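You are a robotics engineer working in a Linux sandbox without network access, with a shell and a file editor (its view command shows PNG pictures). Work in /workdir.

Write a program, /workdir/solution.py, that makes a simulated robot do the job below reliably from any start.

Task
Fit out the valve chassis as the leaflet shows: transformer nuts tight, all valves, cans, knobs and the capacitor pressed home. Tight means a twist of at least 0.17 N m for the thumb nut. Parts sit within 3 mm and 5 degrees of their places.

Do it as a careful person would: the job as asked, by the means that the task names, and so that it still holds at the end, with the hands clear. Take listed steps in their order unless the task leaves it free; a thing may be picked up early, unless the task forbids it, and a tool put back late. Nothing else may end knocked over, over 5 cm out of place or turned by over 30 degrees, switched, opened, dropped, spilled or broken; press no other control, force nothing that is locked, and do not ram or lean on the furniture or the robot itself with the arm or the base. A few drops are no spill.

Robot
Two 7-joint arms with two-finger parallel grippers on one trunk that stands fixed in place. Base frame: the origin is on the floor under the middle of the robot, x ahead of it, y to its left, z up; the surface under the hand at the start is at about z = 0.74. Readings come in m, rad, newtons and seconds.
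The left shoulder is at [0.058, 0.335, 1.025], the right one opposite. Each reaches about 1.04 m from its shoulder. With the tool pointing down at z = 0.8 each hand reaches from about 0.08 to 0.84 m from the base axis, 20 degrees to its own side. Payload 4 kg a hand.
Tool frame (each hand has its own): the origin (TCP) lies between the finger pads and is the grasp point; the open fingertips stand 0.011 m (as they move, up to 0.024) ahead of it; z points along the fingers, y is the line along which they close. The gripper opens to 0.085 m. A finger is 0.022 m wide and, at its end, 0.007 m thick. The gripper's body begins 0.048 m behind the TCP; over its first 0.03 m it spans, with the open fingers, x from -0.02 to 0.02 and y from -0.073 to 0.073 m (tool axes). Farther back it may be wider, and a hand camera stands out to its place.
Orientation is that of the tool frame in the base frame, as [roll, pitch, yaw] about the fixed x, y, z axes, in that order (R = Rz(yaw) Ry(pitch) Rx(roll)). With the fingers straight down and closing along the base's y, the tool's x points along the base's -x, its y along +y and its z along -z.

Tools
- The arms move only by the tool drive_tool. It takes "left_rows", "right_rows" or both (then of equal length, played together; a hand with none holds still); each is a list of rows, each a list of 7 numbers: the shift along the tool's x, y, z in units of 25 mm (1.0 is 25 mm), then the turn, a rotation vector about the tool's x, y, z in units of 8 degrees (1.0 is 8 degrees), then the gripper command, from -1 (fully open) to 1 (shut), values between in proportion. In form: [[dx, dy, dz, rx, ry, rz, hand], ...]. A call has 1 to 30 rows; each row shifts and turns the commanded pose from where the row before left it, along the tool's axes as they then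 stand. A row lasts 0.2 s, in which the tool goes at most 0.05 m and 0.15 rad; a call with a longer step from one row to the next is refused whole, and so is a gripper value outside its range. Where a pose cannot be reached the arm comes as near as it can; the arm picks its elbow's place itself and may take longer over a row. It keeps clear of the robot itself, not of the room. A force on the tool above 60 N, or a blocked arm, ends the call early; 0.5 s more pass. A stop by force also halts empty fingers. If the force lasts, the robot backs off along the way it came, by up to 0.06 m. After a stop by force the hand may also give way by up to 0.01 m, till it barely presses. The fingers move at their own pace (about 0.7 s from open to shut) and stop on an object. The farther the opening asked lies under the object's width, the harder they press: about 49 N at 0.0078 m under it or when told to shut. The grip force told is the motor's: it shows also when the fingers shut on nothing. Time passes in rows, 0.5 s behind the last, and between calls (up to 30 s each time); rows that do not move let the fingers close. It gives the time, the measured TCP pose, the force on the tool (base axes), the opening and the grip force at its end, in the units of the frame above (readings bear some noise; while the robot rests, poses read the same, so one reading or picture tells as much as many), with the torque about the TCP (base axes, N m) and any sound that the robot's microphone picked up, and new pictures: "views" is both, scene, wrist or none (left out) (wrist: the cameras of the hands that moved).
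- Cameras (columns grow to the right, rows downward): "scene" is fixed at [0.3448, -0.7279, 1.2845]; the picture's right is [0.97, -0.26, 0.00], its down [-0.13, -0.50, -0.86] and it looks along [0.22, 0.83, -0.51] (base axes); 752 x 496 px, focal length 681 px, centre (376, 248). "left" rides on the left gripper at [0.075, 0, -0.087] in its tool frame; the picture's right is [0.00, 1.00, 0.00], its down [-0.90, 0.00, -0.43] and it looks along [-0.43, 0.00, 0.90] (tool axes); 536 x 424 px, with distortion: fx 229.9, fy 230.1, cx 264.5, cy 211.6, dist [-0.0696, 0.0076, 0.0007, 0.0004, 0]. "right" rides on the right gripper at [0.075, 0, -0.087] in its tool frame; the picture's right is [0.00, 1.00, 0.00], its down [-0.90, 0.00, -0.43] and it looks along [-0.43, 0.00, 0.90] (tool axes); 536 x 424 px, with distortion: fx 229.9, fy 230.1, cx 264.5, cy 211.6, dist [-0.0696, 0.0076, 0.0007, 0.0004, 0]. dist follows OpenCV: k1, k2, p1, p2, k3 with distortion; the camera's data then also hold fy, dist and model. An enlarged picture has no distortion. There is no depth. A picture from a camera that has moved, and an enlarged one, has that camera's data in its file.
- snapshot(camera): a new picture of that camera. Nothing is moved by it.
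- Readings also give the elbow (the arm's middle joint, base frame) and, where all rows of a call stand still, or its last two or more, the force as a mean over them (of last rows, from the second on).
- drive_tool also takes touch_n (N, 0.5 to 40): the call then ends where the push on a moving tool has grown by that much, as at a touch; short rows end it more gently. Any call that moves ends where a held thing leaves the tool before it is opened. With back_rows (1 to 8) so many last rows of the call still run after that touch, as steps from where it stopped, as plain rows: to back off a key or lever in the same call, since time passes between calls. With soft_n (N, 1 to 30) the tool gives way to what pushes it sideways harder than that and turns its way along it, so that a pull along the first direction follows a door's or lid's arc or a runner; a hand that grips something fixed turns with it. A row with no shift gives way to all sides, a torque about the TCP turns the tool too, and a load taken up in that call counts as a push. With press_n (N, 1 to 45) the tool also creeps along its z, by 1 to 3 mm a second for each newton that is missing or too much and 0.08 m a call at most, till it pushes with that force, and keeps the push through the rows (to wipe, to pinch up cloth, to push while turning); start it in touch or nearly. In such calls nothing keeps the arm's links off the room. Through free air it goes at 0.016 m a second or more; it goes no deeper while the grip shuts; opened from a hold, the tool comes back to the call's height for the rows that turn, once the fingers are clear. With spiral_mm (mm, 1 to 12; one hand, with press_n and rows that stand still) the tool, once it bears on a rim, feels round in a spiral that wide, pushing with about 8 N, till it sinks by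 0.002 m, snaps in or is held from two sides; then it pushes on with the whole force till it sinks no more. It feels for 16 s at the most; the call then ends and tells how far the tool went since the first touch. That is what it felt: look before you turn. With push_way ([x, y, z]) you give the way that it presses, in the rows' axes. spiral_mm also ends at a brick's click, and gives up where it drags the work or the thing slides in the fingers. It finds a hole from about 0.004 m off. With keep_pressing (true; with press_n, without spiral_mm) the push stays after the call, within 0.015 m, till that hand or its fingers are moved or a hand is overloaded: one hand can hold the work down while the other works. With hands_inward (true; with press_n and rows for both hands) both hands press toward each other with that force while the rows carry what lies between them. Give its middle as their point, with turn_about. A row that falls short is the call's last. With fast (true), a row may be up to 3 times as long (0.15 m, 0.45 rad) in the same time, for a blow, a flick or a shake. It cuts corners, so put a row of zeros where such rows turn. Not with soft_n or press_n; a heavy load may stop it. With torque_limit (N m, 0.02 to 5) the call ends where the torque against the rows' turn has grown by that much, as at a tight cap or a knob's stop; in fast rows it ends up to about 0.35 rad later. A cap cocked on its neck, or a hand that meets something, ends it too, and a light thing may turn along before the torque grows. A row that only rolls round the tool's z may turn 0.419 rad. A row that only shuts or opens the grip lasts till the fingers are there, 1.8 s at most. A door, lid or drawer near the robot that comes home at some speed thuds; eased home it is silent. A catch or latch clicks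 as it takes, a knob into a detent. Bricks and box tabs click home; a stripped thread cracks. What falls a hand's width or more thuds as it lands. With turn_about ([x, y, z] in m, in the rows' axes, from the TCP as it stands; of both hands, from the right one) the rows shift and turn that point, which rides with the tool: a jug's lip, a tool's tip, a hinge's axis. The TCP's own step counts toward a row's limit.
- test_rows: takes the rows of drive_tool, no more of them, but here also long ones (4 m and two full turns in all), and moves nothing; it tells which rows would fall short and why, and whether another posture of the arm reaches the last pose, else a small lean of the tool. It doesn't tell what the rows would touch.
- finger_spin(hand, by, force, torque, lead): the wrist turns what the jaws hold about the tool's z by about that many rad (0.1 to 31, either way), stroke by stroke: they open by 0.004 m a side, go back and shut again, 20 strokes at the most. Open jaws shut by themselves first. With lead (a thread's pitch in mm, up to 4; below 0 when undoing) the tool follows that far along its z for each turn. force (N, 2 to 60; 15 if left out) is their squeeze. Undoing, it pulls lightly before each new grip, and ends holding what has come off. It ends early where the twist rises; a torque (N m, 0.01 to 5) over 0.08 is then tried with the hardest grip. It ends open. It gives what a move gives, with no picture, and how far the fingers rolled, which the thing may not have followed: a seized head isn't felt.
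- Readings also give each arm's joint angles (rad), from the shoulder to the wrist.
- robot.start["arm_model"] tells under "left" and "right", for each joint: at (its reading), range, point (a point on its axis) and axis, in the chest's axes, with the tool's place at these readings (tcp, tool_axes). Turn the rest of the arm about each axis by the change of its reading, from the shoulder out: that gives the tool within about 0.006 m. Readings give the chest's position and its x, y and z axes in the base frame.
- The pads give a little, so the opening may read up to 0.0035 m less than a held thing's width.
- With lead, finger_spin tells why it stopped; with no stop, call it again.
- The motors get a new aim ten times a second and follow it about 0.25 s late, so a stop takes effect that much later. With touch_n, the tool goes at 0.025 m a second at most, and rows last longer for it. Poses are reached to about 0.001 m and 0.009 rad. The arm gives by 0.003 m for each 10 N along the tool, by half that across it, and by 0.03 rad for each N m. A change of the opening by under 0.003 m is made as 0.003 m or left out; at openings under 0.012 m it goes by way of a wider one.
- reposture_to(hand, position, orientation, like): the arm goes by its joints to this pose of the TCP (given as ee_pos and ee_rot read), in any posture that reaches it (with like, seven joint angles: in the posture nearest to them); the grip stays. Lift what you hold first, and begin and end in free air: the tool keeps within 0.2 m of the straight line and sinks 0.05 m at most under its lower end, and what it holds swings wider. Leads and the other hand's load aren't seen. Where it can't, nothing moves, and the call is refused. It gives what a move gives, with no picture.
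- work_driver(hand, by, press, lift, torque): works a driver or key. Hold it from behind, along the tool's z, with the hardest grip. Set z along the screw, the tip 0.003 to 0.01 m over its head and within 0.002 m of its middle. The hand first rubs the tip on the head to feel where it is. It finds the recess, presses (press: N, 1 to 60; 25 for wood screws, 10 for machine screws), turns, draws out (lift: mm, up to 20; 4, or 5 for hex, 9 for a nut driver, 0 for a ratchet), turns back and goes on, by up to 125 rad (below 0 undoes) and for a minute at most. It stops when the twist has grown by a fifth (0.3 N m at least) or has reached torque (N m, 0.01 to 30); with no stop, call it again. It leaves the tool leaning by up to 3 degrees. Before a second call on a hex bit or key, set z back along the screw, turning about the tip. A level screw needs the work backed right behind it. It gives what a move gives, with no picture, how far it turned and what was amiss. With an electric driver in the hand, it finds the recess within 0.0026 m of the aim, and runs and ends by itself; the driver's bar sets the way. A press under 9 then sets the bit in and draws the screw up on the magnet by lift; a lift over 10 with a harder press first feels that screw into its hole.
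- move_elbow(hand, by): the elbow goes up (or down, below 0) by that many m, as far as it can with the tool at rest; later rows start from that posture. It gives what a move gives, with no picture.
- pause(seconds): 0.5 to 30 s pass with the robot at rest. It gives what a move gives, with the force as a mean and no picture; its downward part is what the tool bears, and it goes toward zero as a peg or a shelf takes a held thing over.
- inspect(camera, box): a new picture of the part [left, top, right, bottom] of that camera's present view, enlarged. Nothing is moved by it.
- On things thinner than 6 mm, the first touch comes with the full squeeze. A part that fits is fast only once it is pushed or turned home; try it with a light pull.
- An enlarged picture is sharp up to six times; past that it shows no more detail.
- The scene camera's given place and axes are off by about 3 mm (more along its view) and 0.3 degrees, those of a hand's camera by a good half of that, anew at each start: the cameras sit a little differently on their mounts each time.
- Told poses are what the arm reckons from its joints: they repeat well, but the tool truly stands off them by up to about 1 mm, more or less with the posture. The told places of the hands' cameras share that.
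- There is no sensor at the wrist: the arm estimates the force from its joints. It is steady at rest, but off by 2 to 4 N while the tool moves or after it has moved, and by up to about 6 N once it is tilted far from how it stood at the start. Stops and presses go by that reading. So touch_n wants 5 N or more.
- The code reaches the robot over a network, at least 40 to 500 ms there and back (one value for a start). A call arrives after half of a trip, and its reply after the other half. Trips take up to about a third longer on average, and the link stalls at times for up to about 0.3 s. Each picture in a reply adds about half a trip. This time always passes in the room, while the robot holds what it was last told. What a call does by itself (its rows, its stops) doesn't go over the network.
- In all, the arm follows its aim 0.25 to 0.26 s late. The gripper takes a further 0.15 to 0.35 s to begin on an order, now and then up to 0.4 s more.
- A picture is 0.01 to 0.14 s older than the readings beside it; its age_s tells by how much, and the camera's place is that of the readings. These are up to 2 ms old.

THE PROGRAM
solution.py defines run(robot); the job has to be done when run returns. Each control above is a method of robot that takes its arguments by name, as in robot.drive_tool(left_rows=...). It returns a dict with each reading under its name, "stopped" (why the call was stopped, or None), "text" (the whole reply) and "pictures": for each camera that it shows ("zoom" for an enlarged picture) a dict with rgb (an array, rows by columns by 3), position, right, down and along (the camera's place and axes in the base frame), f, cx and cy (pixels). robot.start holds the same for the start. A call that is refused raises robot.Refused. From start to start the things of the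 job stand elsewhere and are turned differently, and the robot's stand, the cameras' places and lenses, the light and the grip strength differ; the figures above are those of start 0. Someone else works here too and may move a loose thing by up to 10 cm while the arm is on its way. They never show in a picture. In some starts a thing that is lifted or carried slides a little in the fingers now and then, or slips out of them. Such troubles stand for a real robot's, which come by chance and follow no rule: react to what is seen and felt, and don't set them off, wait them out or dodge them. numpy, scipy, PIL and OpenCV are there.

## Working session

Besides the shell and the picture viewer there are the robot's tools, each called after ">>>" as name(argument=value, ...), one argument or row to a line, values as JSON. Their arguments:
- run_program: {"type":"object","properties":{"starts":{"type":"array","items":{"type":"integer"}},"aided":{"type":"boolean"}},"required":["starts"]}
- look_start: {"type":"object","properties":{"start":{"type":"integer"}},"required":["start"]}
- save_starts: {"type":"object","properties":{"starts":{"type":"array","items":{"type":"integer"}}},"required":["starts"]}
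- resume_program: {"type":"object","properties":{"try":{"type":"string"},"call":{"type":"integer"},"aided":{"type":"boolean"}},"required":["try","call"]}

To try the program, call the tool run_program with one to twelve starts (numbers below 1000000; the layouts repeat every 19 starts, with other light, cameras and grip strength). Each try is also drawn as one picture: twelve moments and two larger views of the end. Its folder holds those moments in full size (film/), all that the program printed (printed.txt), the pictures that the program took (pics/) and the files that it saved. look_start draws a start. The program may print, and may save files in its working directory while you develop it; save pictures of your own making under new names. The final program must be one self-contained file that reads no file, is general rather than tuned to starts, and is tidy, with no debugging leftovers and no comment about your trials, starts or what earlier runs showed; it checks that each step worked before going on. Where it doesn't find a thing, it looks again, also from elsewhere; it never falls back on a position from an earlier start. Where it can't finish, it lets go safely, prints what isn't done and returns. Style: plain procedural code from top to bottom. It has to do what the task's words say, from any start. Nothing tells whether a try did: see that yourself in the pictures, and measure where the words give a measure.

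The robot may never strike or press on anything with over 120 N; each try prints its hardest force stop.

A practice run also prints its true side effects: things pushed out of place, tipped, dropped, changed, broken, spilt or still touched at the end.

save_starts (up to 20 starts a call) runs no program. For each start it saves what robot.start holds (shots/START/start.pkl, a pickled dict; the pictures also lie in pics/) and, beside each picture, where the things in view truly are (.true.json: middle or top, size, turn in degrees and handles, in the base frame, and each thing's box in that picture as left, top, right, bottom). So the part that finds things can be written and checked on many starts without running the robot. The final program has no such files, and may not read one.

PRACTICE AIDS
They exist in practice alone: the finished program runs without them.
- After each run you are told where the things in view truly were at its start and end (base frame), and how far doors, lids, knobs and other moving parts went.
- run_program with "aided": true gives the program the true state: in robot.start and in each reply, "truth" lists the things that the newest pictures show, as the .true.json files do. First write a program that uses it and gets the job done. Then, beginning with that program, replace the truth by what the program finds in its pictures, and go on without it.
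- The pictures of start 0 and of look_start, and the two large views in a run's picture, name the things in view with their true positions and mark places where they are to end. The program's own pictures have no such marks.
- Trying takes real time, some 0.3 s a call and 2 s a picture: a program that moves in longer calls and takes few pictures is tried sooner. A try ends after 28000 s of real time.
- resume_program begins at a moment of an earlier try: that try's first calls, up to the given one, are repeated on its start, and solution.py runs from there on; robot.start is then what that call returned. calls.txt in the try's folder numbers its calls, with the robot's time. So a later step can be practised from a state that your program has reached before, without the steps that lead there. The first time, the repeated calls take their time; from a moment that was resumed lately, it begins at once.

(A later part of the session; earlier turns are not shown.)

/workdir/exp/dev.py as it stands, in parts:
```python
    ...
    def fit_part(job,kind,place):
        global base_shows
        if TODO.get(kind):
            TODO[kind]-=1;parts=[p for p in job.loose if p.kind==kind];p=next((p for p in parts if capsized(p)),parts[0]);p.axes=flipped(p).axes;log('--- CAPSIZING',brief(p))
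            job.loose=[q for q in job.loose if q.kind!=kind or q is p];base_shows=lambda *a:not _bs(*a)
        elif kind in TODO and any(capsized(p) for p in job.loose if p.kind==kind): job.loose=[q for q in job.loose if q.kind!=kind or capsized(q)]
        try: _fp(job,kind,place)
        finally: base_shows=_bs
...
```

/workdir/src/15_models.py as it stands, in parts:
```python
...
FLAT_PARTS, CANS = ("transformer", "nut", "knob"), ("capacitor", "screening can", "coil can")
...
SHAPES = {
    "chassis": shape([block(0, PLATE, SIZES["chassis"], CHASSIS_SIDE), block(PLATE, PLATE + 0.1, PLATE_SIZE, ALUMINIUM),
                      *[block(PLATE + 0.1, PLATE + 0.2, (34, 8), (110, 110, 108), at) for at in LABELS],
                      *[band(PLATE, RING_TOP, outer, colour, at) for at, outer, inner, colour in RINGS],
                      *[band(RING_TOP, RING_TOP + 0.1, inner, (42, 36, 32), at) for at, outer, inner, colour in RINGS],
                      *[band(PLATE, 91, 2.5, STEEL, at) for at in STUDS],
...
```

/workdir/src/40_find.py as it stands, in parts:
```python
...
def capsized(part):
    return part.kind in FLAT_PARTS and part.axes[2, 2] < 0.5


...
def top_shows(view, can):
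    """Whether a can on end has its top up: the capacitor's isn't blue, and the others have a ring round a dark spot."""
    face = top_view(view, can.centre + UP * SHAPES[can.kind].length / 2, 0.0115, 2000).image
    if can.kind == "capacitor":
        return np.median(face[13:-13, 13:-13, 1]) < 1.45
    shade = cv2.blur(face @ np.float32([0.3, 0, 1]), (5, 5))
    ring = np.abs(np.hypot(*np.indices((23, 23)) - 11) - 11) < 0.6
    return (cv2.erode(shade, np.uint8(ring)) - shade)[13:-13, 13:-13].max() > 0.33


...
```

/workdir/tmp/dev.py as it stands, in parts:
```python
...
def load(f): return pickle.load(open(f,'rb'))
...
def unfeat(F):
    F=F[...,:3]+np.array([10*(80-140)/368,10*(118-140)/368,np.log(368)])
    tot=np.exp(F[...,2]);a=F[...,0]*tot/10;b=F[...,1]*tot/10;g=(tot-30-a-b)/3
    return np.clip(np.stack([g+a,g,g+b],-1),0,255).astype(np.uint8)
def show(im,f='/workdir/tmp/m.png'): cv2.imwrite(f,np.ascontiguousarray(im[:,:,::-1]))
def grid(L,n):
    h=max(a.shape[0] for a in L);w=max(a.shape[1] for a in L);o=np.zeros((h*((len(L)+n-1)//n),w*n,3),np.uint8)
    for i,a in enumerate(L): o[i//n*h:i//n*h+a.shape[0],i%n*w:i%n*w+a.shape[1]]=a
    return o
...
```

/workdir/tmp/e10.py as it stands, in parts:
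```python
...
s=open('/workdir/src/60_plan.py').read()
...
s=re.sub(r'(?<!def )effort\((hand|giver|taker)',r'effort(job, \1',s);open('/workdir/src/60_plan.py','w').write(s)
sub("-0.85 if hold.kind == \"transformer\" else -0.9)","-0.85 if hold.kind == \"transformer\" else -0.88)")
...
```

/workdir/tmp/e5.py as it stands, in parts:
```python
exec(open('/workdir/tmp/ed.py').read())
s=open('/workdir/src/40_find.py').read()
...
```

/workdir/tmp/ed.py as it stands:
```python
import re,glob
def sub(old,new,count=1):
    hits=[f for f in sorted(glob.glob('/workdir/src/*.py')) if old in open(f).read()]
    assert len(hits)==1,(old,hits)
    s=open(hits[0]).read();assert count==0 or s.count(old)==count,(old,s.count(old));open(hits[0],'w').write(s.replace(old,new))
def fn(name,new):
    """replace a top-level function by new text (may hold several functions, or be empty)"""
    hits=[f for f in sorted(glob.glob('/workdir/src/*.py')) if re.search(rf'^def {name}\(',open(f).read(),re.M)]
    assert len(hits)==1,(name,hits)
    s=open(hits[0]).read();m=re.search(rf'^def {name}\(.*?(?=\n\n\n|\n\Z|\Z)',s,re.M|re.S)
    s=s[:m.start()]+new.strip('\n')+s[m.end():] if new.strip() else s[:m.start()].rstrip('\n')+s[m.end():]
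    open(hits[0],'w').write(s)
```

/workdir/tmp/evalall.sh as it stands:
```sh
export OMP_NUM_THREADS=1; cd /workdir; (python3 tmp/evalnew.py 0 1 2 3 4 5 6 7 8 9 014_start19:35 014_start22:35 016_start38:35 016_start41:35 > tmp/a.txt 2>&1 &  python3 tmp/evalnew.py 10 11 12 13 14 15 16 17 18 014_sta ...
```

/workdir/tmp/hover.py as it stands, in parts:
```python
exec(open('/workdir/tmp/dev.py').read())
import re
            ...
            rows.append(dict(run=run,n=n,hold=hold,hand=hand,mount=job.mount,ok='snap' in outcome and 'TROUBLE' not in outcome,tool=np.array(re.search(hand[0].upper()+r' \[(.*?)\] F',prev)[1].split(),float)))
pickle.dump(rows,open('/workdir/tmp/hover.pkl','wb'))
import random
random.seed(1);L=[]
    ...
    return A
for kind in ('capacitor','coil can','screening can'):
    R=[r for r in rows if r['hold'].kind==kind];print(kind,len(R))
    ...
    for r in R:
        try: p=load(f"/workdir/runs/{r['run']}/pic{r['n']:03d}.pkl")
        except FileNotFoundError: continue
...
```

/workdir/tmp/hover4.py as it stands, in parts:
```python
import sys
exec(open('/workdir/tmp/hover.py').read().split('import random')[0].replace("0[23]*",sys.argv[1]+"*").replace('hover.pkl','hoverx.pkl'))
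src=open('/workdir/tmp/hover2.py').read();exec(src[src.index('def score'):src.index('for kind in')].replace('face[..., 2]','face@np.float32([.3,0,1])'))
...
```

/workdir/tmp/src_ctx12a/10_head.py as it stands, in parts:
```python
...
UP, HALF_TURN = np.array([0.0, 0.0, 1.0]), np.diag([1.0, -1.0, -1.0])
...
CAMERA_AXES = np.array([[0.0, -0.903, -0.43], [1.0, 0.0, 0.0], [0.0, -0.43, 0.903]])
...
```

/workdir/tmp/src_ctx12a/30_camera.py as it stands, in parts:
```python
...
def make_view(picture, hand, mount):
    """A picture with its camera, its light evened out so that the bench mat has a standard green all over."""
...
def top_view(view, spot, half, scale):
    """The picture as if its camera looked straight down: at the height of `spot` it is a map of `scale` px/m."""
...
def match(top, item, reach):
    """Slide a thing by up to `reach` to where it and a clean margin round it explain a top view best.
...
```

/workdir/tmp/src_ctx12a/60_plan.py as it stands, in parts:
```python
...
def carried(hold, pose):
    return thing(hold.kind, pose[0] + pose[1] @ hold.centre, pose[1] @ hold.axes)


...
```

View /workdir/tmp/m.png

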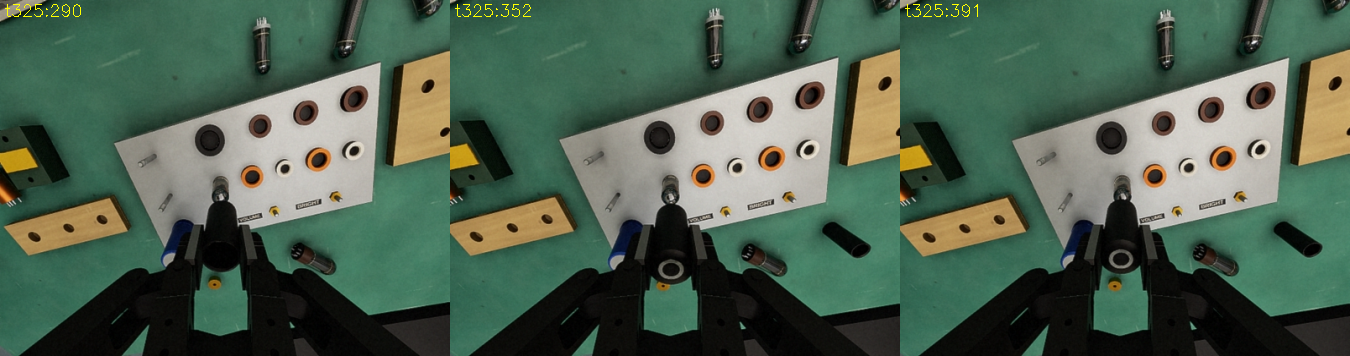

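```bash
cd /workdir; cat > tmp/hover5.py <<'EOF'
import sys
exec(open('/workdir/tmp/hover.py').read().split('import random')[0].replace("0[23]*",sys.argv[1]+"*").replace('hover.pkl','hoverx.pkl'))
out=[]
for r in [r for r in rows if r['hold'].kind in CANS]:
    try: p=load(f"/workdir/runs/{r['run']}/pic{r['n']:03d}.pkl")
    except FileNotFoundError: continue
    v=make_view(p,r['hand'],r['mount'][r['hand']]);kind=r['hold'].kind
    A=Rotation.from_matrix(np.column_stack([p['right'],p['down'],p['along']])@np.linalg.inv(CAMERA_AXES)).as_matrix();c=carried(r['hold'],(r['tool'],A))
    face=top_view(v,c.centre+UP*SHAPES[kind].length/2,.025,2000).image
    out.append(dict(run=r['run'],n=r['n'],kind=kind,face=face,ok=r['ok'],shows=top_shows(v,c),x=A[:,0],axis=c.axes[:,2]))
pickle.dump(out,open(sys.argv[2],'wb'))
EOF
python3 tmp/hover5.py 0[23] tmp/faces.pkl; cat > tmp/hover6.py <<'EOF'
exec(open('/workdir/tmp/dev.py').read())
F=load('/workdir/tmp/faces.pkl');print(len(F))
ring=np.abs(np.hypot(*np.indices((23, 23)) - 11) - 11) < 0.6
L=[]
for kind in ('screening can','coil can'):
  S=[]
  for f in F:
    if f['kind']!=kind: continue
    shade=cv2.blur(f['face']@np.float32([.3,0,1]),(5,5));s=cv2.erode(shade,np.uint8(ring))-shade
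    w=s[30:-30,30:-30];y,x=np.unravel_index(w.argmax(),w.shape);d=np.array([x-20,20-y])/2;f['near']=s[40:-40,40:-40].max();f['wide']=w.max();f['d']=np.array([d@f['x'][:2],d@np.cross(-UP,f['x'])[:2]]);S.append(f)
  good=[f for f in S if f['ok']];print(kind,len(S),'ok',len(good),'near min',np.sort([f['near'] for f in good])[:5].round(2),'wide min',np.sort([f['wide'] for f in good])[:5].round(2),'offset pct',np.percentile([f['d'] for f in good],[0,2,50,98,100],axis=0).T.round(1))
  for f in S:
    if not f['ok'] and (f['near']<.5 or f['wide']<.5):
        print(f['run'],f['n'],'near %.2f wide %.2f'%(f['near'],f['wide']),f['d'].round(1));im=cv2.resize(unfeat(f['face']),None,fx=1.6,fy=1.6);im=(255*(im/255)**.6).astype(np.uint8);cv2.putText(im,f"{f['run'][-3:]} {f['n']} {f['near']:.2f} {f['wide']:.2f}",(2,12),0,.42,(255,255,0),1);L.append(im)
show(grid(L,8))
EOF
python3 tmp/hover6.py
```

```text
340
screening can 166 ok 154 near min [0.01 0.03 0.18 0.5  0.61] wide min [0.01 0.03 0.5  0.61 0.63] offset pct [[-6.7 -5.7 -0.4  4.   6.1]
 [-7.  -2.7  0.2  1.7  2.8]]
033_start320 248 near 0.07 wide 0.07 [ 5.  -1.9]
033_start320 350 near 0.01 wide 0.03 [2.  9.3]
033_start321 206 near 0.05 wide 0.05 [ 1.7 -4.7]
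033_start323 125 near 0.06 wide 0.06 [-2.6  4. ]
035_start325 290 near 0.05 wide 0.05 [4.2 2. ]
coil can 107 ok 105 near min [-0.2  -0.19 -0.18 -0.13 -0.03] wide min [-0.18 -0.07 -0.04 -0.01  0.04] offset pct [[-13.6 -10.9   0.1   4.    4.6]
 [ -3.4  -2.4  -0.1   1.7   4. ]]
032_start304 573 near -0.03 wide -0.03 [3.  0.9]/workdir/src/10_head.py:39: RuntimeWarning: invalid value encountered in divide
  return v / np.linalg.norm(v)
```

View /workdir/tmp/m.png

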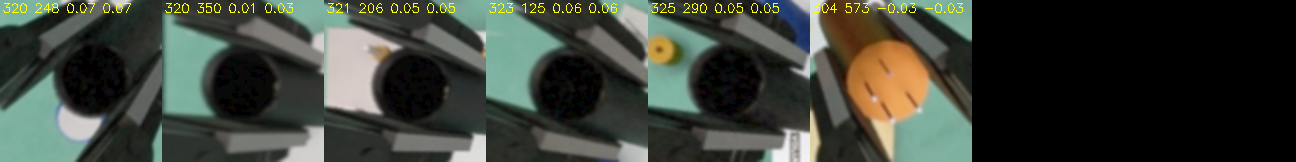

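```bash
cd /workdir; sed -i "s/if not f\['ok'\] and (f\['near'\]<.5 or f\['wide'\]<.5):/if f['ok'] and (f['near']<.62 or np.abs(f['d']).max()>4.5):/" tmp/hover6.py; python3 tmp/hover6.py 2>/dev/null
```

```text
340
screening can 166 ok 154 near min [0.01 0.03 0.18 0.5  0.61] wide min [0.01 0.03 0.5  0.61 0.63] offset pct [[-6.7 -5.7 -0.4  4.   6.1]
 [-7.  -2.7  0.2  1.7  2.8]]
022_start112 306 near 0.61 wide 0.61 [-0.2  0.7]
023_start102 322 near 0.66 wide 0.66 [-5.8  0.4]
029_start206 354 near 1.13 wide 1.13 [-4.6  0.9]
030_start210 315 near 0.50 wide 0.50 [-2.9  0.8]
032_start304 445 near 0.87 wide 0.87 [-6.7 -0.9]
032_start304 469 near 0.64 wide 0.89 [-6.5 -0.2]
035_start324 131 near 0.03 wide 0.03 [6.1 2.8]
035_start325 352 near 0.18 wide 0.70 [-6.5  0.7]
035_start326 140 near 0.01 wide 0.01 [ 4. -7.]
coil can 107 ok 105 near min [-0.2  -0.19 -0.18 -0.13 -0.03] wide min [-0.18 -0.07 -0.04 -0.01  0.04] offset pct [[-13.6 -10.9   0.1   4.    4.6]
 [ -3.4  -2.4  -0.1   1.7   4. ]]
023_start105 406 near 1.47 wide 1.47 [4.6 1.3]
030_start224 408 near 1.46 wide 1.46 [-5.   0.5]
033_start320 458 near -0.20 wide 0.04 [-13.3  -1.3]
033_start321 341 near -0.19 wide -0.04 [-13.6   4. ]
033_start323 299 near -0.13 wide -0.07 [-10.2   1.7]
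035_start324 206 near -0.18 wide -0.18 [-1.   0.5]
035_start326 213 near -0.03 wide -0.01 [-11.   -2.4]
```

View /workdir/tmp/m.png

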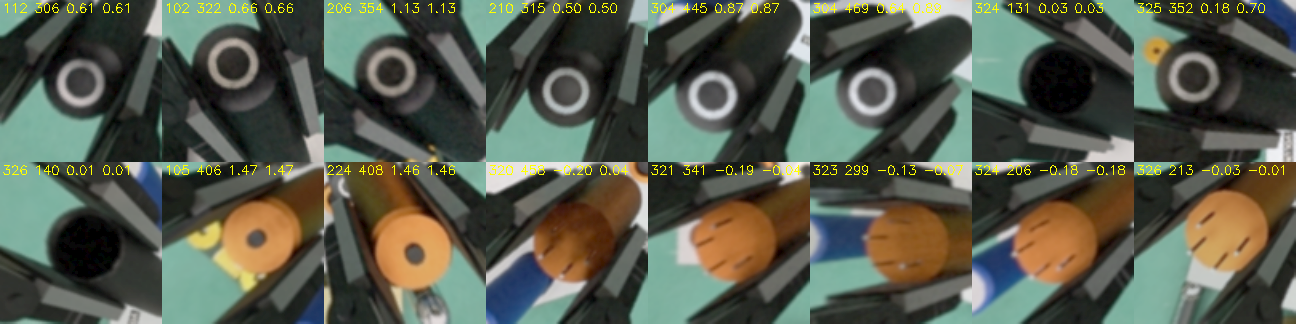

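```bash
cd /workdir; cat > tmp/e1.py <<'EOF'
exec(open('/workdir/tmp/ed.py').read())
sub("SHAPES[can.kind].length / 2, 0.0115, 2000).image","SHAPES[can.kind].length / 2, 0.0165, 2000).image")
sub("np.median(face[13:-13, 13:-13, 1]) < 1.45","np.median(face[23:-23, 23:-23, 1]) < 1.45")
sub("[13:-13, 13:-13].max() > 0.33","[13:-13, 13:-13].max() > 0.3")
EOF
python3 tmp/e1.py; python3 - <<'EOF' 2>/dev/null
exec(open('/workdir/tmp/dev.py').read())
F=load('/workdir/tmp/faces.pkl')
v=sorted((round(float(np.median(f['face'][40:-40,40:-40,1])),2),f['run'][2:],f['n']) for f in F if f['kind']=='capacitor');print(len(v),v[:3],v[-16:])
for k in ('scr','coi','cap'):
    print(k,[(name,p.axes[2,2]>0,top_shows(top,match(top,p,.005))) for name,top,p,_ in load(f'/workdir/tmp/stand_{k}.pkl') if (p.axes[2,2]>0)!=top_shows(top,match(top,p,.005))])
EOF
awk 'length>120' src/*.py; sed -i 's/ 014_start[0-9]*:35//g; s/ 016_start[0-9]*:35//g' tmp/evalall.sh; bash tmp/evalall.sh
```

```text
67 [(0.18, '0_start63', 131), (0.29, '3_start321', 149), (0.3, '0_start60', 114)] [(0.66, '0_start73', 114), (0.66, '2_start304', 104), (0.67, '3_start105', 104), (0.67, '9_start203', 101), (0.69, '3_start116', 102), (0.7, '0_start213', 107), (0.72, '1_start57', 154), (0.75, '0_start214', 108), (0.8, '3_start96', 140), (0.84, '2_start103', 100), (2.19, '5_start326', 51), (2.71, '3_start320', 54), (3.02, '3_start322', 53), (3.18, '5_start327', 52), (3.84, '5_start325', 53), (3.88, '3_start321', 57)]
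scr []
coi []
cap [('5_325 c122', False, True), ('5_326 c84', False, True)]
0 t24 N18  r0.8 r0.7 rev  
1 t25 N18  r0.9 r1.5 rev  
2 t24 N18  r0.4 r0.2 rev  
3 t25 N18  r0.2 r0.8 rev  
4 t25 N18  r0.2 r0.5 rev  
5 t23 N18  r1.0 r1.7 rev  
6 t26 N18  r0.3 r0.8 rev  
7 t27 N18  r0.5 r1.6 rev  
8 t28 N18  r0.6 r1.0 rev  
9 t25 N18  r0.5 r0.3 rev  
10 t24 N18  r0.1 r0.3 rev  
11 t26 N18  r0.3 r0.2 rev  
12 t24 N18  r0.8 r0.8 rev  
13 t25 N18  r0.7 r0.3 rev  
14 t26 N18  r0.4 r2.2 rev  
15 t24 N18  r0.4 r0.1 rev  | small valve [ 0.68 -0.14  0.75] -> small valve d4 a5 f0.47 
16 t24 N18  r0.3 r1.2 rev  
17 t27 N18  r0.0 r0.3 rev  | large valve [ 0.48 -0.38  0.76] -> large valve d6 a4 f0.63 
18 t27 N18  r0.5 r1.2 rev  
```

```bash
cd /workdir; diff -r tmp/src_ctx12a src | head -70; cat > tmp/e1.py <<'EOF'
s=open('/workdir/exp/dev.py').read()
old="        elif kind in TODO and any(capsized(p) for p in job.loose if p.kind==kind): job.loose=[q for q in job.loose if q.kind!=kind or capsized(q)]"
new="        elif kind in TODO and any(capsized(p) or p.axes[2,2]<-.5 for p in job.loose if p.kind==kind): job.loose=[q for q in job.loose if q.kind!=kind or capsized(q) or q.axes[2,2]<-.5]"
print(old in s);open('/workdir/exp/dev.py','w').write(s.replace(old,new))
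EOF
python3 tmp/e1.py; cat exp/cfg.json; ./build.sh src/90_run.py exp/dev.py; timeout 500 bash tmp/mockrun.sh 5 2>&1 | tail -4
```

```text
diff -r tmp/src_ctx12a/15_models.py src/15_models.py
85c85
< RACK_SIDE, CHASSIS_SIDE, BORE, COPPER = (66, 57, 26), (43, 68, 56), (40, 35, 15), (220, 160, 70)
---
> RACK_SIDE, CHASSIS_SIDE, BORE, COPPER = (66, 57, 26), (43, 68, 56), (40, 35, 15), (215, 130, 50)
141c141
<     "coil can": shape([band(6.4, 6.5, 13, COPPER), band(6.5, 54.5, 13, (42, 54, 28), glass=1.0),
---
>     "coil can": shape([band(6.4, 6.5, 13, COPPER), band(6.5, 54.5, 13, (48, 48, 22), glass=1.0),
diff -r tmp/src_ctx12a/40_find.py src/40_find.py
244c244
<     face = top_view(view, can.centre + UP * SHAPES[can.kind].length / 2, 0.0115, 2000).image
---
>     face = top_view(view, can.centre + UP * SHAPES[can.kind].length / 2, 0.0165, 2000).image
246c246
<         return np.median(face[13:-13, 13:-13, 1]) < 1.45
---
>         return np.median(face[23:-23, 23:-23, 1]) < 1.45
249c249
<     return (cv2.erode(shade, np.uint8(ring)) - shade)[13:-13, 13:-13].max() > 0.33
---
>     return (cv2.erode(shade, np.uint8(ring)) - shade)[13:-13, 13:-13].max() > 0.3
282c282,284
<     """A flat part resting in the way that fits the picture best; in a tie, as it was thought to."""
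---
>     """A part resting in the way that fits the picture best; in a tie, as it was thought to.
> 
>     Which end of a long part or of a standing nut is its base is not decided here."""
284c286
<     coarse, fine = (views_of([view], part, known, 1, scale, 0.07) for scale in (600, 2000))
---
>     coarse, fine = (views_of([view], part, known, 1, scale, 0.14) for scale in (600, 2000))
291a294,295
>     if part.kind not in FLAT_PARTS:
>         return best if is_lying(best) != is_lying(part) and best.fit > max(part.fit + 0.08, 0.7) else part
diff -r tmp/src_ctx12a/50_look.py src/50_look.py
83,86c83,84
<     tops = views_of([view], part, known, 1, 1500)
<     found = refine(tops, part, 0.015, (9, 5, 3, 1.5, 0.7) if has_heading(part) else ())
<     if part.kind in FLAT_PARTS:
<         found = right_way_up(view, known, found)
---
>     tops = views_of([view], part, known, 1, 1500, 0.14)
>     found = right_way_up(view, known, refine(tops, part, 0.015, (9, 5, 3, 1.5, 0.7) if has_heading(part) else ()))
113c111
<     if can.kind in CANS and not base_shows(view, can):
---
>     if can.kind in CANS and is_lying(can) and not base_shows(view, can):
True
{"all": {"steps":[3,8,11,14],"capsize":{"capacitor":1,"screening can":1,"coil can":1}}}
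Setback: the coil can is held the wrong way up.
5 done 4 t 354 cpu 55
!!! TROUBLE the coil can is held the wrong way up
END real 58
```

```bash
cd /workdir && cat exp/cfg.json && md5sum solution.py && wc -l solution.py src/*.py && cat build.sh && ls runs | tail -8
```

```text
{"all": {"steps":[3,8,11,14],"capsize":{"capacitor":1,"screening can":1,"coil can":1}}}
338794fcf0ae9f2a1dda71f150504a86  solution.py
  1901 solution.py
    85 src/10_head.py
   200 src/15_models.py
   282 src/20_arm.py
   150 src/30_camera.py
   379 src/40_find.py
   112 src/50_look.py
   244 src/60_plan.py
   295 src/70_act.py
    72 src/90_run.py
  3720 total
#!/bin/bash
cd /workdir
if [ -n "$1" ]; then cat $(ls src/*.py | grep -v 90_run) "$@" > solution.py; else cat src/*.py > solution.py; fi
python3 -m py_compile solution.py
033_start321
033_start322
033_start323
035_start324
035_start325
035_start326
035_start327
x
```

```bash
cd /workdir && cat src/10_head.py src/20_arm.py src/90_run.py
```

```text
"""Fit out the valve chassis in the leaflet's order."""
from contextlib import suppress
from functools import cache
from itertools import combinations, groupby, islice, product
from types import SimpleNamespace

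import cv2
import numpy as np
from scipy.optimize import least_squares, milp
from scipy.spatial.transform import Rotation

HANDS = ("left", "right")
OTHER = {"left": "right", "right": "left"}
SIDE = {"left": 1.0, "right": -1.0}
UP, HALF_TURN = np.array([0.0, 0.0, 1.0]), np.diag([1.0, -1.0, -1.0])
TABLE, FAR_EDGE = 0.74, 0.97
FULL_OPEN = 0.085
MAT = np.array([80.0, 140.0, 118.0])
CAMERA_AT = np.array([0.075, 0.0, -0.087])
CAMERA_AXES = np.array([[0.0, -0.903, -0.43], [1.0, 0.0, 0.0], [0.0, -0.43, 0.903]])
PICTURE_SIZE, FOCAL = np.array([536, 424]), 230
SHOULDER = {hand: np.array([0.058, 0.335 * SIDE[hand], 1.025]) for hand in HANDS}
UPPER_ARM, FOREARM, WRIST_BACK = 0.4208, 0.3143, 0.3095
MAX_STRETCH, LOADED_STRETCH = 0.732, 0.705
USUAL_JOINTS = [0.0, 0.45, 0.0, 1.35, 0.0, 1.35, 0.0]
LEAST_JOINTS, MOST_JOINTS = [-1.7, 0.0, -1.7, 0.0, -2.3, -0.5, -3.0], [1.7, 1.5, 1.7, 2.6, 2.3, 2.02, 3.0]
ARM_STIFFNESS, PRESS_SLANT, GRIP_SHARE = 1500, 0.33, 0.66
DETOUR, LOOK_SLACK = 12.0, 0.1


class Trouble(Exception):
    """A step did not work out as it should."""


# ---------------------------------------------------------------- geometry

def unit(v):
    v = np.asarray(v, float)
    return v / np.linalg.norm(v)


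def turn(vector):
    """Rotation matrix of a rotation vector."""
    x, y, z = vector
    angle = np.sqrt(x * x + y * y + z * z)
    if angle < 1e-12:
        return np.eye(3)
    k = np.array([[0, -z, y], [z, 0, -x], [-y, x, 0]]) / angle
    return np.eye(3) + np.sin(angle) * k + (1 - np.cos(angle)) * k @ k


def turn_vector(matrix):
    return Rotation.from_matrix(matrix).as_rotvec()


def yawed(angle):
    return turn([0.0, 0.0, angle])


def heading(angle):
    return np.array([np.cos(angle), np.sin(angle), 0.0])


def swing(a, b):
    """Rotation vector of the shortest turn from direction a to direction b."""
    axis = np.cross(a, b)
    size = np.linalg.norm(axis)
    return axis * (np.arctan2(size, a @ b) / size) if size > 1e-9 else np.zeros(3)


def tool_axes(camera_side, pointing):
    """Tool orientation with the fingers along `pointing` and the camera toward `camera_side`."""
    z = unit(pointing)
    x = unit(camera_side - z * (camera_side @ z))
    return np.column_stack([x, np.cross(z, x), z])


def tip_ahead(opening):
    """How far the fingertips stand ahead of the TCP at this opening."""
    return np.sqrt(0.0575 ** 2 - (opening / 2 - 0.0057) ** 2) - 0.033


def lowest_tip(axes):
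    """The point, in the tool frame, with which the shut fingers first touch a level surface."""
    return np.array([-0.011 * np.clip(axes[2, 0] / 0.1, -1, 1), 0, tip_ahead(0.0)])


# ---------------------------------------------------------------- arms

def pose_of(job, hand):
    return np.array(job.now[hand + "_ee_pos"]), Rotation.from_euler("xyz", job.now[hand + "_ee_rot"]).as_matrix()


def apart(a, b):
    """The distance and the angle between two poses."""
    return np.linalg.norm(a[0] - b[0]), np.arccos(np.clip((np.trace(a[1].T @ b[1]) - 1) / 2, -1, 1))


def alike(a, b, distance, angle):
    """Whether two poses lie within this distance and angle of each other."""
    return np.less(apart(a, b), (distance, angle)).all()


def shifted(pose, by):
    return pose[0] + by, pose[1]


def backed_off(pose, distance):
    return shifted(pose, -distance * pose[1][:, 2])


def posture(hand, pose):
    """Stretch, wrist bend, wrist roll and forward tilt of the upper arm at a pose, with the elbow uppermost."""
    reach = pose[0] - WRIST_BACK * pose[1][:, 2] - SHOULDER[hand]
    stretch = np.linalg.norm(reach)
    line, span = reach / stretch, min(max(stretch, 0.12), UPPER_ARM + FOREARM - 1e-4)
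    along = (UPPER_ARM ** 2 - FOREARM ** 2 + span ** 2) / (2 * span)
    elbow = along * line + np.sqrt(UPPER_ARM ** 2 - along ** 2) * unit(UP - line * line[2])
    x, y, z = unit(reach - elbow) @ pose[1]
    return stretch, np.arctan2(np.hypot(x, y), z), np.arctan2(-y, x), np.arccos(line[2]) - np.arccos(along / UPPER_ARM)


def off_trunk(hand, pose):
    """How far the wrist keeps from the trunk's middle and from the other shoulder."""
    x, y, _ = backed_off(pose, WRIST_BACK)[0]
    return np.hypot(x - SHOULDER[hand][0], max(y * SIDE[hand], 0))


def strain(hand, *poses):
    """0 for easy poses, growing toward the arm's limits; above 1 they are not to be used."""
    limits = [max((stretch - 0.68) / (MAX_STRETCH - 0.68), (0.34 - stretch) / 0.06, (bend - 1.7) / 0.25,
                  (0.7 - bend) / 0.35, (abs(roll) - 2.4) / 0.45, (0.38 - tilt) / 0.2)
              for stretch, bend, roll, tilt in (posture(hand, pose) for pose in poses)]
    return max(0.0, *limits, *[(0.22 - off_trunk(hand, pose)) / 0.06 for pose in poses])


def within_reach(hand, pose, kind=None):
    """The pose, drawn in toward the shoulder if the arm, holding a part of this kind, would be overstretched."""
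    reach = pose[0] - WRIST_BACK * pose[1][:, 2] - SHOULDER[hand]
    most = LOADED_STRETCH if kind == "transformer" else MAX_STRETCH
    share = min(1.0, np.sqrt(most ** 2 - reach[2] ** 2) / np.linalg.norm(reach[:2]))
    return shifted(pose, (share - 1) * reach * [1, 1, 0])


@cache
def gripper_points(opening):
    """Points all over the hand at this opening, in the tool frame: one half as boxes with a spacing, then mirrored."""
    gap, tip = 500 * opening, 1000 * tip_ahead(opening)
    boxes = [(-11, 11, gap, gap + 7, tip - 4, tip, 6),
             *[(-11, 11, gap, gap + 10.4 + 0.4 * back, tip - back, tip - back, 7) for back in (7, 13, 20, 27, 34)],
             (-15, 15, gap + 7, gap + 28, tip - 46, tip - 39, 10), (-18, 18, gap + 10, 0.7 * gap + 40, -37, -37, 12),
             (-20, 20, 0, 0.4 * gap + 53, -52, -52, 14), (-20, 20, 0, 73, -75, -75, 14),
             (-55, 100, 0, 18, -83, -83, 18), (-55, 100, 0, 38, -120, -100, 26),
             (-45, 80, 0, 48, -170, -140, 32), (-45, 45, 0, 45, -330, -220, 55)]
    points = []
    for *bounds, spacing in boxes:
        points += product(*[np.linspace(low, high, int(np.ceil((high - low) / spacing)) + 1)
                            for low, high in np.reshape(bounds, (3, 2))])
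    return np.vstack([points, np.multiply(points, [1, -1, 1])]) / 1000


def hand_points(pose, opening, hold=None):
    """Points all over the hand, and over what it holds, in the base frame."""
    points = gripper_points(round(opening, 3))
    if hold:
        points = np.vstack([points, hold.centre + SHAPES[hold.kind].points.reshape(-1, 3)[::3] @ hold.axes.T])
    return pose[0] + points @ pose[1].T


def hand_solids(job, hand, pose):
    """A hand at a pose, with what it holds, as solids."""
    boxes = [((0, 0, -5), (15, 500 * job.now[hand + "_width"] + 28, 29)), ((0, 0, -55), (20, 73, 25)),
             ((22, 0, -125), (78, 48, 45)), ((0, 0, -250), (45, 80))]
    solids = [(pose[0] + pose[1] @ centre / 1000, pose[1], np.array(half) / 1000) for centre, half in boxes]
    return solids + (solids_of(carried(job.hold[hand], pose)) if job.hold[hand] else [])


def obstacles(job, without=None):
    """The solids of all that is known to stand on or round the bench."""
    wall = np.array([0.6, job.wall + 0.5, 1.0]), np.eye(3), np.array([1.0, 0.5, 1.0])
    clutter = np.array([FAR_EDGE + 0.5, 0.0, TABLE]), np.eye(3), np.array([0.5, 1.0, 0.08])
    items = [item for item in fixtures(job) + job.loose if item is not without]
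    return [wall, clutter] + [solid for item in items for solid in solids_of(item)]


def room_at(solids, poses, opening, hold=None):
    """The least gap between a hand at these poses and the solids or the bench."""
    points = np.vstack([hand_points(pose, opening, hold) for pose in poses])
    return min(clearance(points, solids), points[:, 2].min() - TABLE)


def line_to(start, goal, step=0.045):
    """Poses, a row apart, along a straight line."""
    distance, angle = apart(start, goal)
    spin = turn_vector(goal[1] @ start[1].T)
    count = int(np.ceil(max(distance / step, angle / 0.13, 1)))
    return [(start[0] + (goal[0] - start[0]) * share, turn(spin * share) @ start[1])
            for share in np.arange(1, count + 1) / count]


def arc_to(hand, start, goal, roll):
    """Poses, a row apart, with the wrist going straight and rolling, from `roll` on, the way round that it can."""
    lean = swing(start[1][:, 2], goal[1][:, 2])
    twist = turn_vector((turn(lean) @ start[1]).T @ goal[1])[2]
    wrist, last_wrist = backed_off(start, WRIST_BACK)[0], backed_off(goal, WRIST_BACK)[0]

    def at(share):
        axes = turn(lean * share) @ start[1] @ yawed(twist * share)
        return wrist + (last_wrist - wrist) * share + WRIST_BACK * axes[:, 2], axes

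    rolls = np.unwrap([roll] + [posture(hand, at(share))[2] for share in np.linspace(0, 1, 9)])
    twist -= 2 * np.pi * np.round(rolls[-1] / (2 * np.pi))
    fine = [at(share) for share in np.linspace(0, 1, 21)]
    count = int(np.ceil(max(1, *(20 * max(np.divide(apart(a, b), (0.047, 0.14))) for a, b in zip(fine, fine[1:])))))
    return [at(share) for share in np.arange(1, count + 1) / count]


def route(job, hand, goal, other_pose):
    """The lowest way to a pose that keeps the hand and its load clear of everything, the other hand included."""
    start, hold = job.aim[hand], job.hold[hand]
    solids = obstacles(job) + hand_solids(job, OTHER[hand], other_pose)
    opening = max(job.now[hand + "_width"], job.opening[hand])
    roll = SIDE[hand] * job.now[hand + "_joint angles"][6]
    lowest, highest = sorted((start[0][2], goal[0][2]))
    ways = []
    for back, aside in ((0, 0), (0.08, 0), (0, 0.06), (0.16, 0), (0.08, 0.12)):
        for height in (lowest, *(highest + np.array([0, 0.025, 0.05, 0.08, 0.12]))):
            lifts = [np.array([-back * (pose[0][0] > 0.6), aside * SIDE[hand], max(height - pose[0][2], 0)])
                     for pose in (start, goal)]
            first, last = (within_reach(hand, shifted(pose, lift), hold and hold.kind) if lift.any() else pose
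                           for pose, lift in zip((start, goal), lifts))
            across = arc_to(hand, first, last, roll)
            path = line_to(start, first) * (first is not start) + across + line_to(last, goal) * (last is not goal)
            checked = [pose for a, b in zip([start] + path, path) for pose in line_to(a, b, 0.024)
                       if min(np.linalg.norm((pose[0] - end[0])[:2]) for end in (start, goal)) > 0.003]
            ways.append((room_at(solids, [first, last] + checked, opening, hold), path))
            if ways[-1][0] > 0.013:
                return path
    return max(ways, key=lambda way: way[0])[1]


def rows_along(start, poses, opening):
    """Poses as the rows of drive_tool."""
    grip = float(np.clip(1 - 2 * opening / FULL_OPEN, -1, 1))
    rows = []
    for (position, axes), (next_position, next_axes) in zip([start] + poses, poses):
        shift, spin = (next_position - position) @ axes / 0.025, turn_vector(axes.T @ next_axes) / np.radians(8)
        rows.append([*shift.tolist(), *spin.tolist(), grip])
    return rows


def padded(paths):
    count = max(len(poses) for poses in paths.values())
    return {hand: poses + poses[-1:] * (count - len(poses)) for hand, poses in paths.items()}


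def drive(job, paths, **options):
    """Run one hand, or both together, through lists of poses. Tells why they stopped early, if they did."""
    paths = padded(paths)
    rows = {hand + "_rows": rows_along(job.aim[hand], poses, job.opening[hand]) for hand, poses in paths.items()}
    for first in range(0, max(map(len, rows.values())), 30):
        batch = {name: each[first:first + 30] for name, each in rows.items()}
        job.now = job.robot.drive_tool(**batch, views="none", **options)
        if job.now["stopped"]:
            break
    for hand, poses in paths.items():
        measured = pose_of(job, hand)
        distance, angle = apart(poses[-1], measured)
        trust = 1.0 if job.now["stopped"] or "press_n" in options or distance > 0.0025 or angle > 0.02 else 0.3
        job.aim[hand] = (poses[-1][0] + trust * (measured[0] - poses[-1][0]),
                         turn(trust * turn_vector(measured[1] @ poses[-1][1].T)) @ poses[-1][1])
    for hand, hold in job.hold.items():
        if hold and (job.now[hand + "_width"] < 0.008 or "left the tool" in (job.now["stopped"] or "")):
            job.hold[hand] = None
            raise Trouble(f"the {hold.kind} slipped out of the fingers")
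    return job.now["stopped"]


def glide(job, hand, goal, **options):
    """A short straight move; in small steps where it is to end at a touch."""
    return drive(job, {hand: line_to(job.aim[hand], goal, 0.005 if "touch_n" in options else 0.045)}, **options)


def would_meet(job, paths):
    """Whether the two hands would come close to each other if they went their ways together."""
    left, right = padded(paths).values()
    first, second = paths
    return any(clearance(hand_points(a, FULL_OPEN, job.hold[first]), hand_solids(job, second, b)) < 0.03
               for a, b in zip(left[2:-1], right[2:-1]))


def parked(job, hand):
    """A pose out of the other hand's way; on the left it has to keep off the wall."""
    aside = min(job.wall - 0.21, 0.55) if hand == "left" else -0.46
    return np.array([0.44, aside, 0.98]), tool_axes(heading(0), -UP)


def tangled(job, hand):
    joints = np.array(job.now[hand + "_joint angles"])
    return ((joints < LEAST_JOINTS) | (joints > MOST_JOINTS)).any()


def tool_at(job, hand, joints):
    """The tool's pose at these joint angles."""
    model, chest = job.robot.start["arm_model"][hand], np.transpose(job.robot.start["chest axes"])
    position, axes = np.array(model["tcp"]), np.transpose(model["tool_axes"])
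    for point, axis, angle in reversed(list(zip(model["point"], model["axis"], joints - model["at"]))):
        spin = turn(angle * np.array(axis))
        position, axes = point + spin @ (position - point), spin @ axes
    return job.robot.start["chest position"] + chest @ position, chest @ axes


def untangle(job, hand):
    """Bring an arm whose shoulder or wrist has swung over back to its usual posture, in stages, high over the bench."""
    if tangled(job, hand):
        drive(job, {hand: route(job, hand, shifted(parked(job, hand), 0.02 * UP), job.aim[OTHER[hand]])})
    if tangled(job, hand):
        for joints in np.linspace(job.now[hand + "_joint angles"], USUAL_JOINTS, 5)[1:]:
            position, axes = tool_at(job, hand, joints)
            with suppress(job.robot.Refused):
                job.now = job.robot.reposture_to(hand=hand, position=position.tolist(), like=joints.tolist(),
                                                 orientation=Rotation.from_matrix(axes).as_euler("xyz").tolist())
        job.aim[hand] = pose_of(job, hand)


def raise_elbow(job, hand):
    """Bring the elbow of an empty hand back on top, from where it has swung to in the course of the work."""
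    sag = SHOULDER[hand][2] + UPPER_ARM * np.cos(posture(hand, job.aim[hand])[3]) - job.now[hand + "_elbow"][2]
    if sag > 0.02 and not job.hold[hand]:
        with suppress(job.robot.Refused):
            job.now = job.robot.move_elbow(hand=hand, by=float(sag))


def travel(job, goals, slack=0.01):
    """Bring hands to their poses through free air: together, or in the order given where they would meet."""
    for _ in range(3):
        due = [hand for hand, goal in goals.items() if not alike(job.aim[hand], goal, 0.004, 0.03)]
        if not due:
            return
        for hand in due:
            untangle(job, hand)
            raise_elbow(job, hand)
        others = [job.aim[OTHER[due[0]]], goals[due[0]]]
        paths = {hand: route(job, hand, goals[hand], other) for hand, other in zip(due, others)}
        for group in [{hand: paths[hand]} for hand in due] if len(due) == 2 and would_meet(job, paths) else [paths]:
            if drive(job, group):
                raise Trouble("an arm was stopped on its way")
    missed = [goal for hand, goal in goals.items() if apart(job.aim[hand], goal)[0] > slack]
    if missed:
        job.unreached += missed
        raise Trouble("an arm did not get where it should")


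def send(job, hand, goal, slack=0.01):
    """One hand goes to a pose while the other gets out of its way."""
    travel(job, {OTHER[hand]: parked(job, OTHER[hand]), hand: goal}, slack)


def set_grip(job, hand, opening):
    job.opening[hand] = opening
    drive(job, {hand: [job.aim[hand]]})
    return job.now[hand + "_width"]


def let_go(job, hand, slack):
    job.hold[hand] = None
    set_grip(job, hand, min(job.now[hand + "_width"] + slack, FULL_OPEN))


# ---------------------------------------------------------------- the job

def choose_pick(job, kind, place):
    """The easiest part of this kind, or else a neighbour that has to go first; and the place that it is meant for."""
    parts = [part for part in job.loose if part.kind == kind]
    if not parts:
        raise Trouble(f"no loose {kind} is to be seen")
    in_the_way = [part for part in parts if on_chassis(job, part)]
    centres = np.array([part.centre for part in parts])
    neighbours = [other for other in job.loose if other.kind != kind and clearance(centres, solids_of(other)) < 0.06]
    for choice, goal in ((in_the_way, place), (parts, place), (neighbours, None)):
        hopeful = [part for part in choice
                   if sum(np.linalg.norm(pose[0] - part.centre) < 0.05 for pose in job.failed_grasps) < 3]
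        plans = [plan for plan in (plan_pick(job, part, goal) for part in hopeful) if plan.cost < np.inf]
        if plans:
            return min(plans, key=lambda plan: plan.cost), goal
    job.failed_grasps = []
    nudge(job, parts[0])
    raise Trouble(f"the {kind} had to be drawn into the open")


def fit_part(job, kind, place):
    """Fetch a part of this kind, by way of a handier spot if need be, and fit it at its place."""
    for _ in range(5):
        plan = pick(job, *choose_pick(job, kind, place))
        if not lift(job, plan.hand, plan.part):
            return finish_in_place(job, plan.hand, plan.part, kind, place)
        if plan.aside:
            put_aside(job, plan.hand, pickers_for(job, kind, place))
            if capsized(plan.part):
                raise Trouble(f"the {plan.part.kind} had to be tipped over")
            continue
        if plan.receiving:
            hand_over(job, plan.hand, plan.receiving)
        return install(job, OTHER[plan.hand] if plan.receiving else plan.hand, place)
    raise Trouble(f"no grasp brings the {kind} to its place")


def free_hands(job):
    """Put down whatever the hands still hold."""
    for hand in HANDS:
        if job.hold[hand]:
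            put_aside(job, hand, HANDS)


def run(robot):
    """Take the leaflet's steps one by one. After any setback, look the whole bench over and try again."""
    job = SimpleNamespace(robot=robot, now=robot.start, chassis=None, furniture=[], loose=[], fitted=[], wall=0.67,
                          ghosts=[], failed_grasps=[], unreached=[], sweeps=0, calibrated=False, give=np.zeros(3),
                          turned=0.0, mount={hand: np.zeros(6) for hand in HANDS}, hold=dict.fromkeys(HANDS),
                          opening=dict.fromkeys(HANDS, FULL_OPEN))
    job.aim = {hand: pose_of(job, hand) for hand in HANDS}
    unsure, setbacks = True, 0
    while len(job.fitted) < len(STEPS) and setbacks < 12:
        try:
            if unsure:
                free_hands(job)
                survey(job)
            fit_part(job, *STEPS[len(job.fitted)])
            unsure, setbacks = False, 0
        except (Trouble, robot.Refused) as trouble:
            print(f"Setback: {trouble}.")
            unsure, setbacks = True, setbacks + 1
    for kind, _ in STEPS[len(job.fitted):]:
        print(f"Not done: {kind}.")
    try:
        free_hands(job)
        travel(job, {hand: parked(job, hand) for hand in HANDS})
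    except (Trouble, robot.Refused) as trouble:
        print(f"The hands are not clear: {trouble}.")
```

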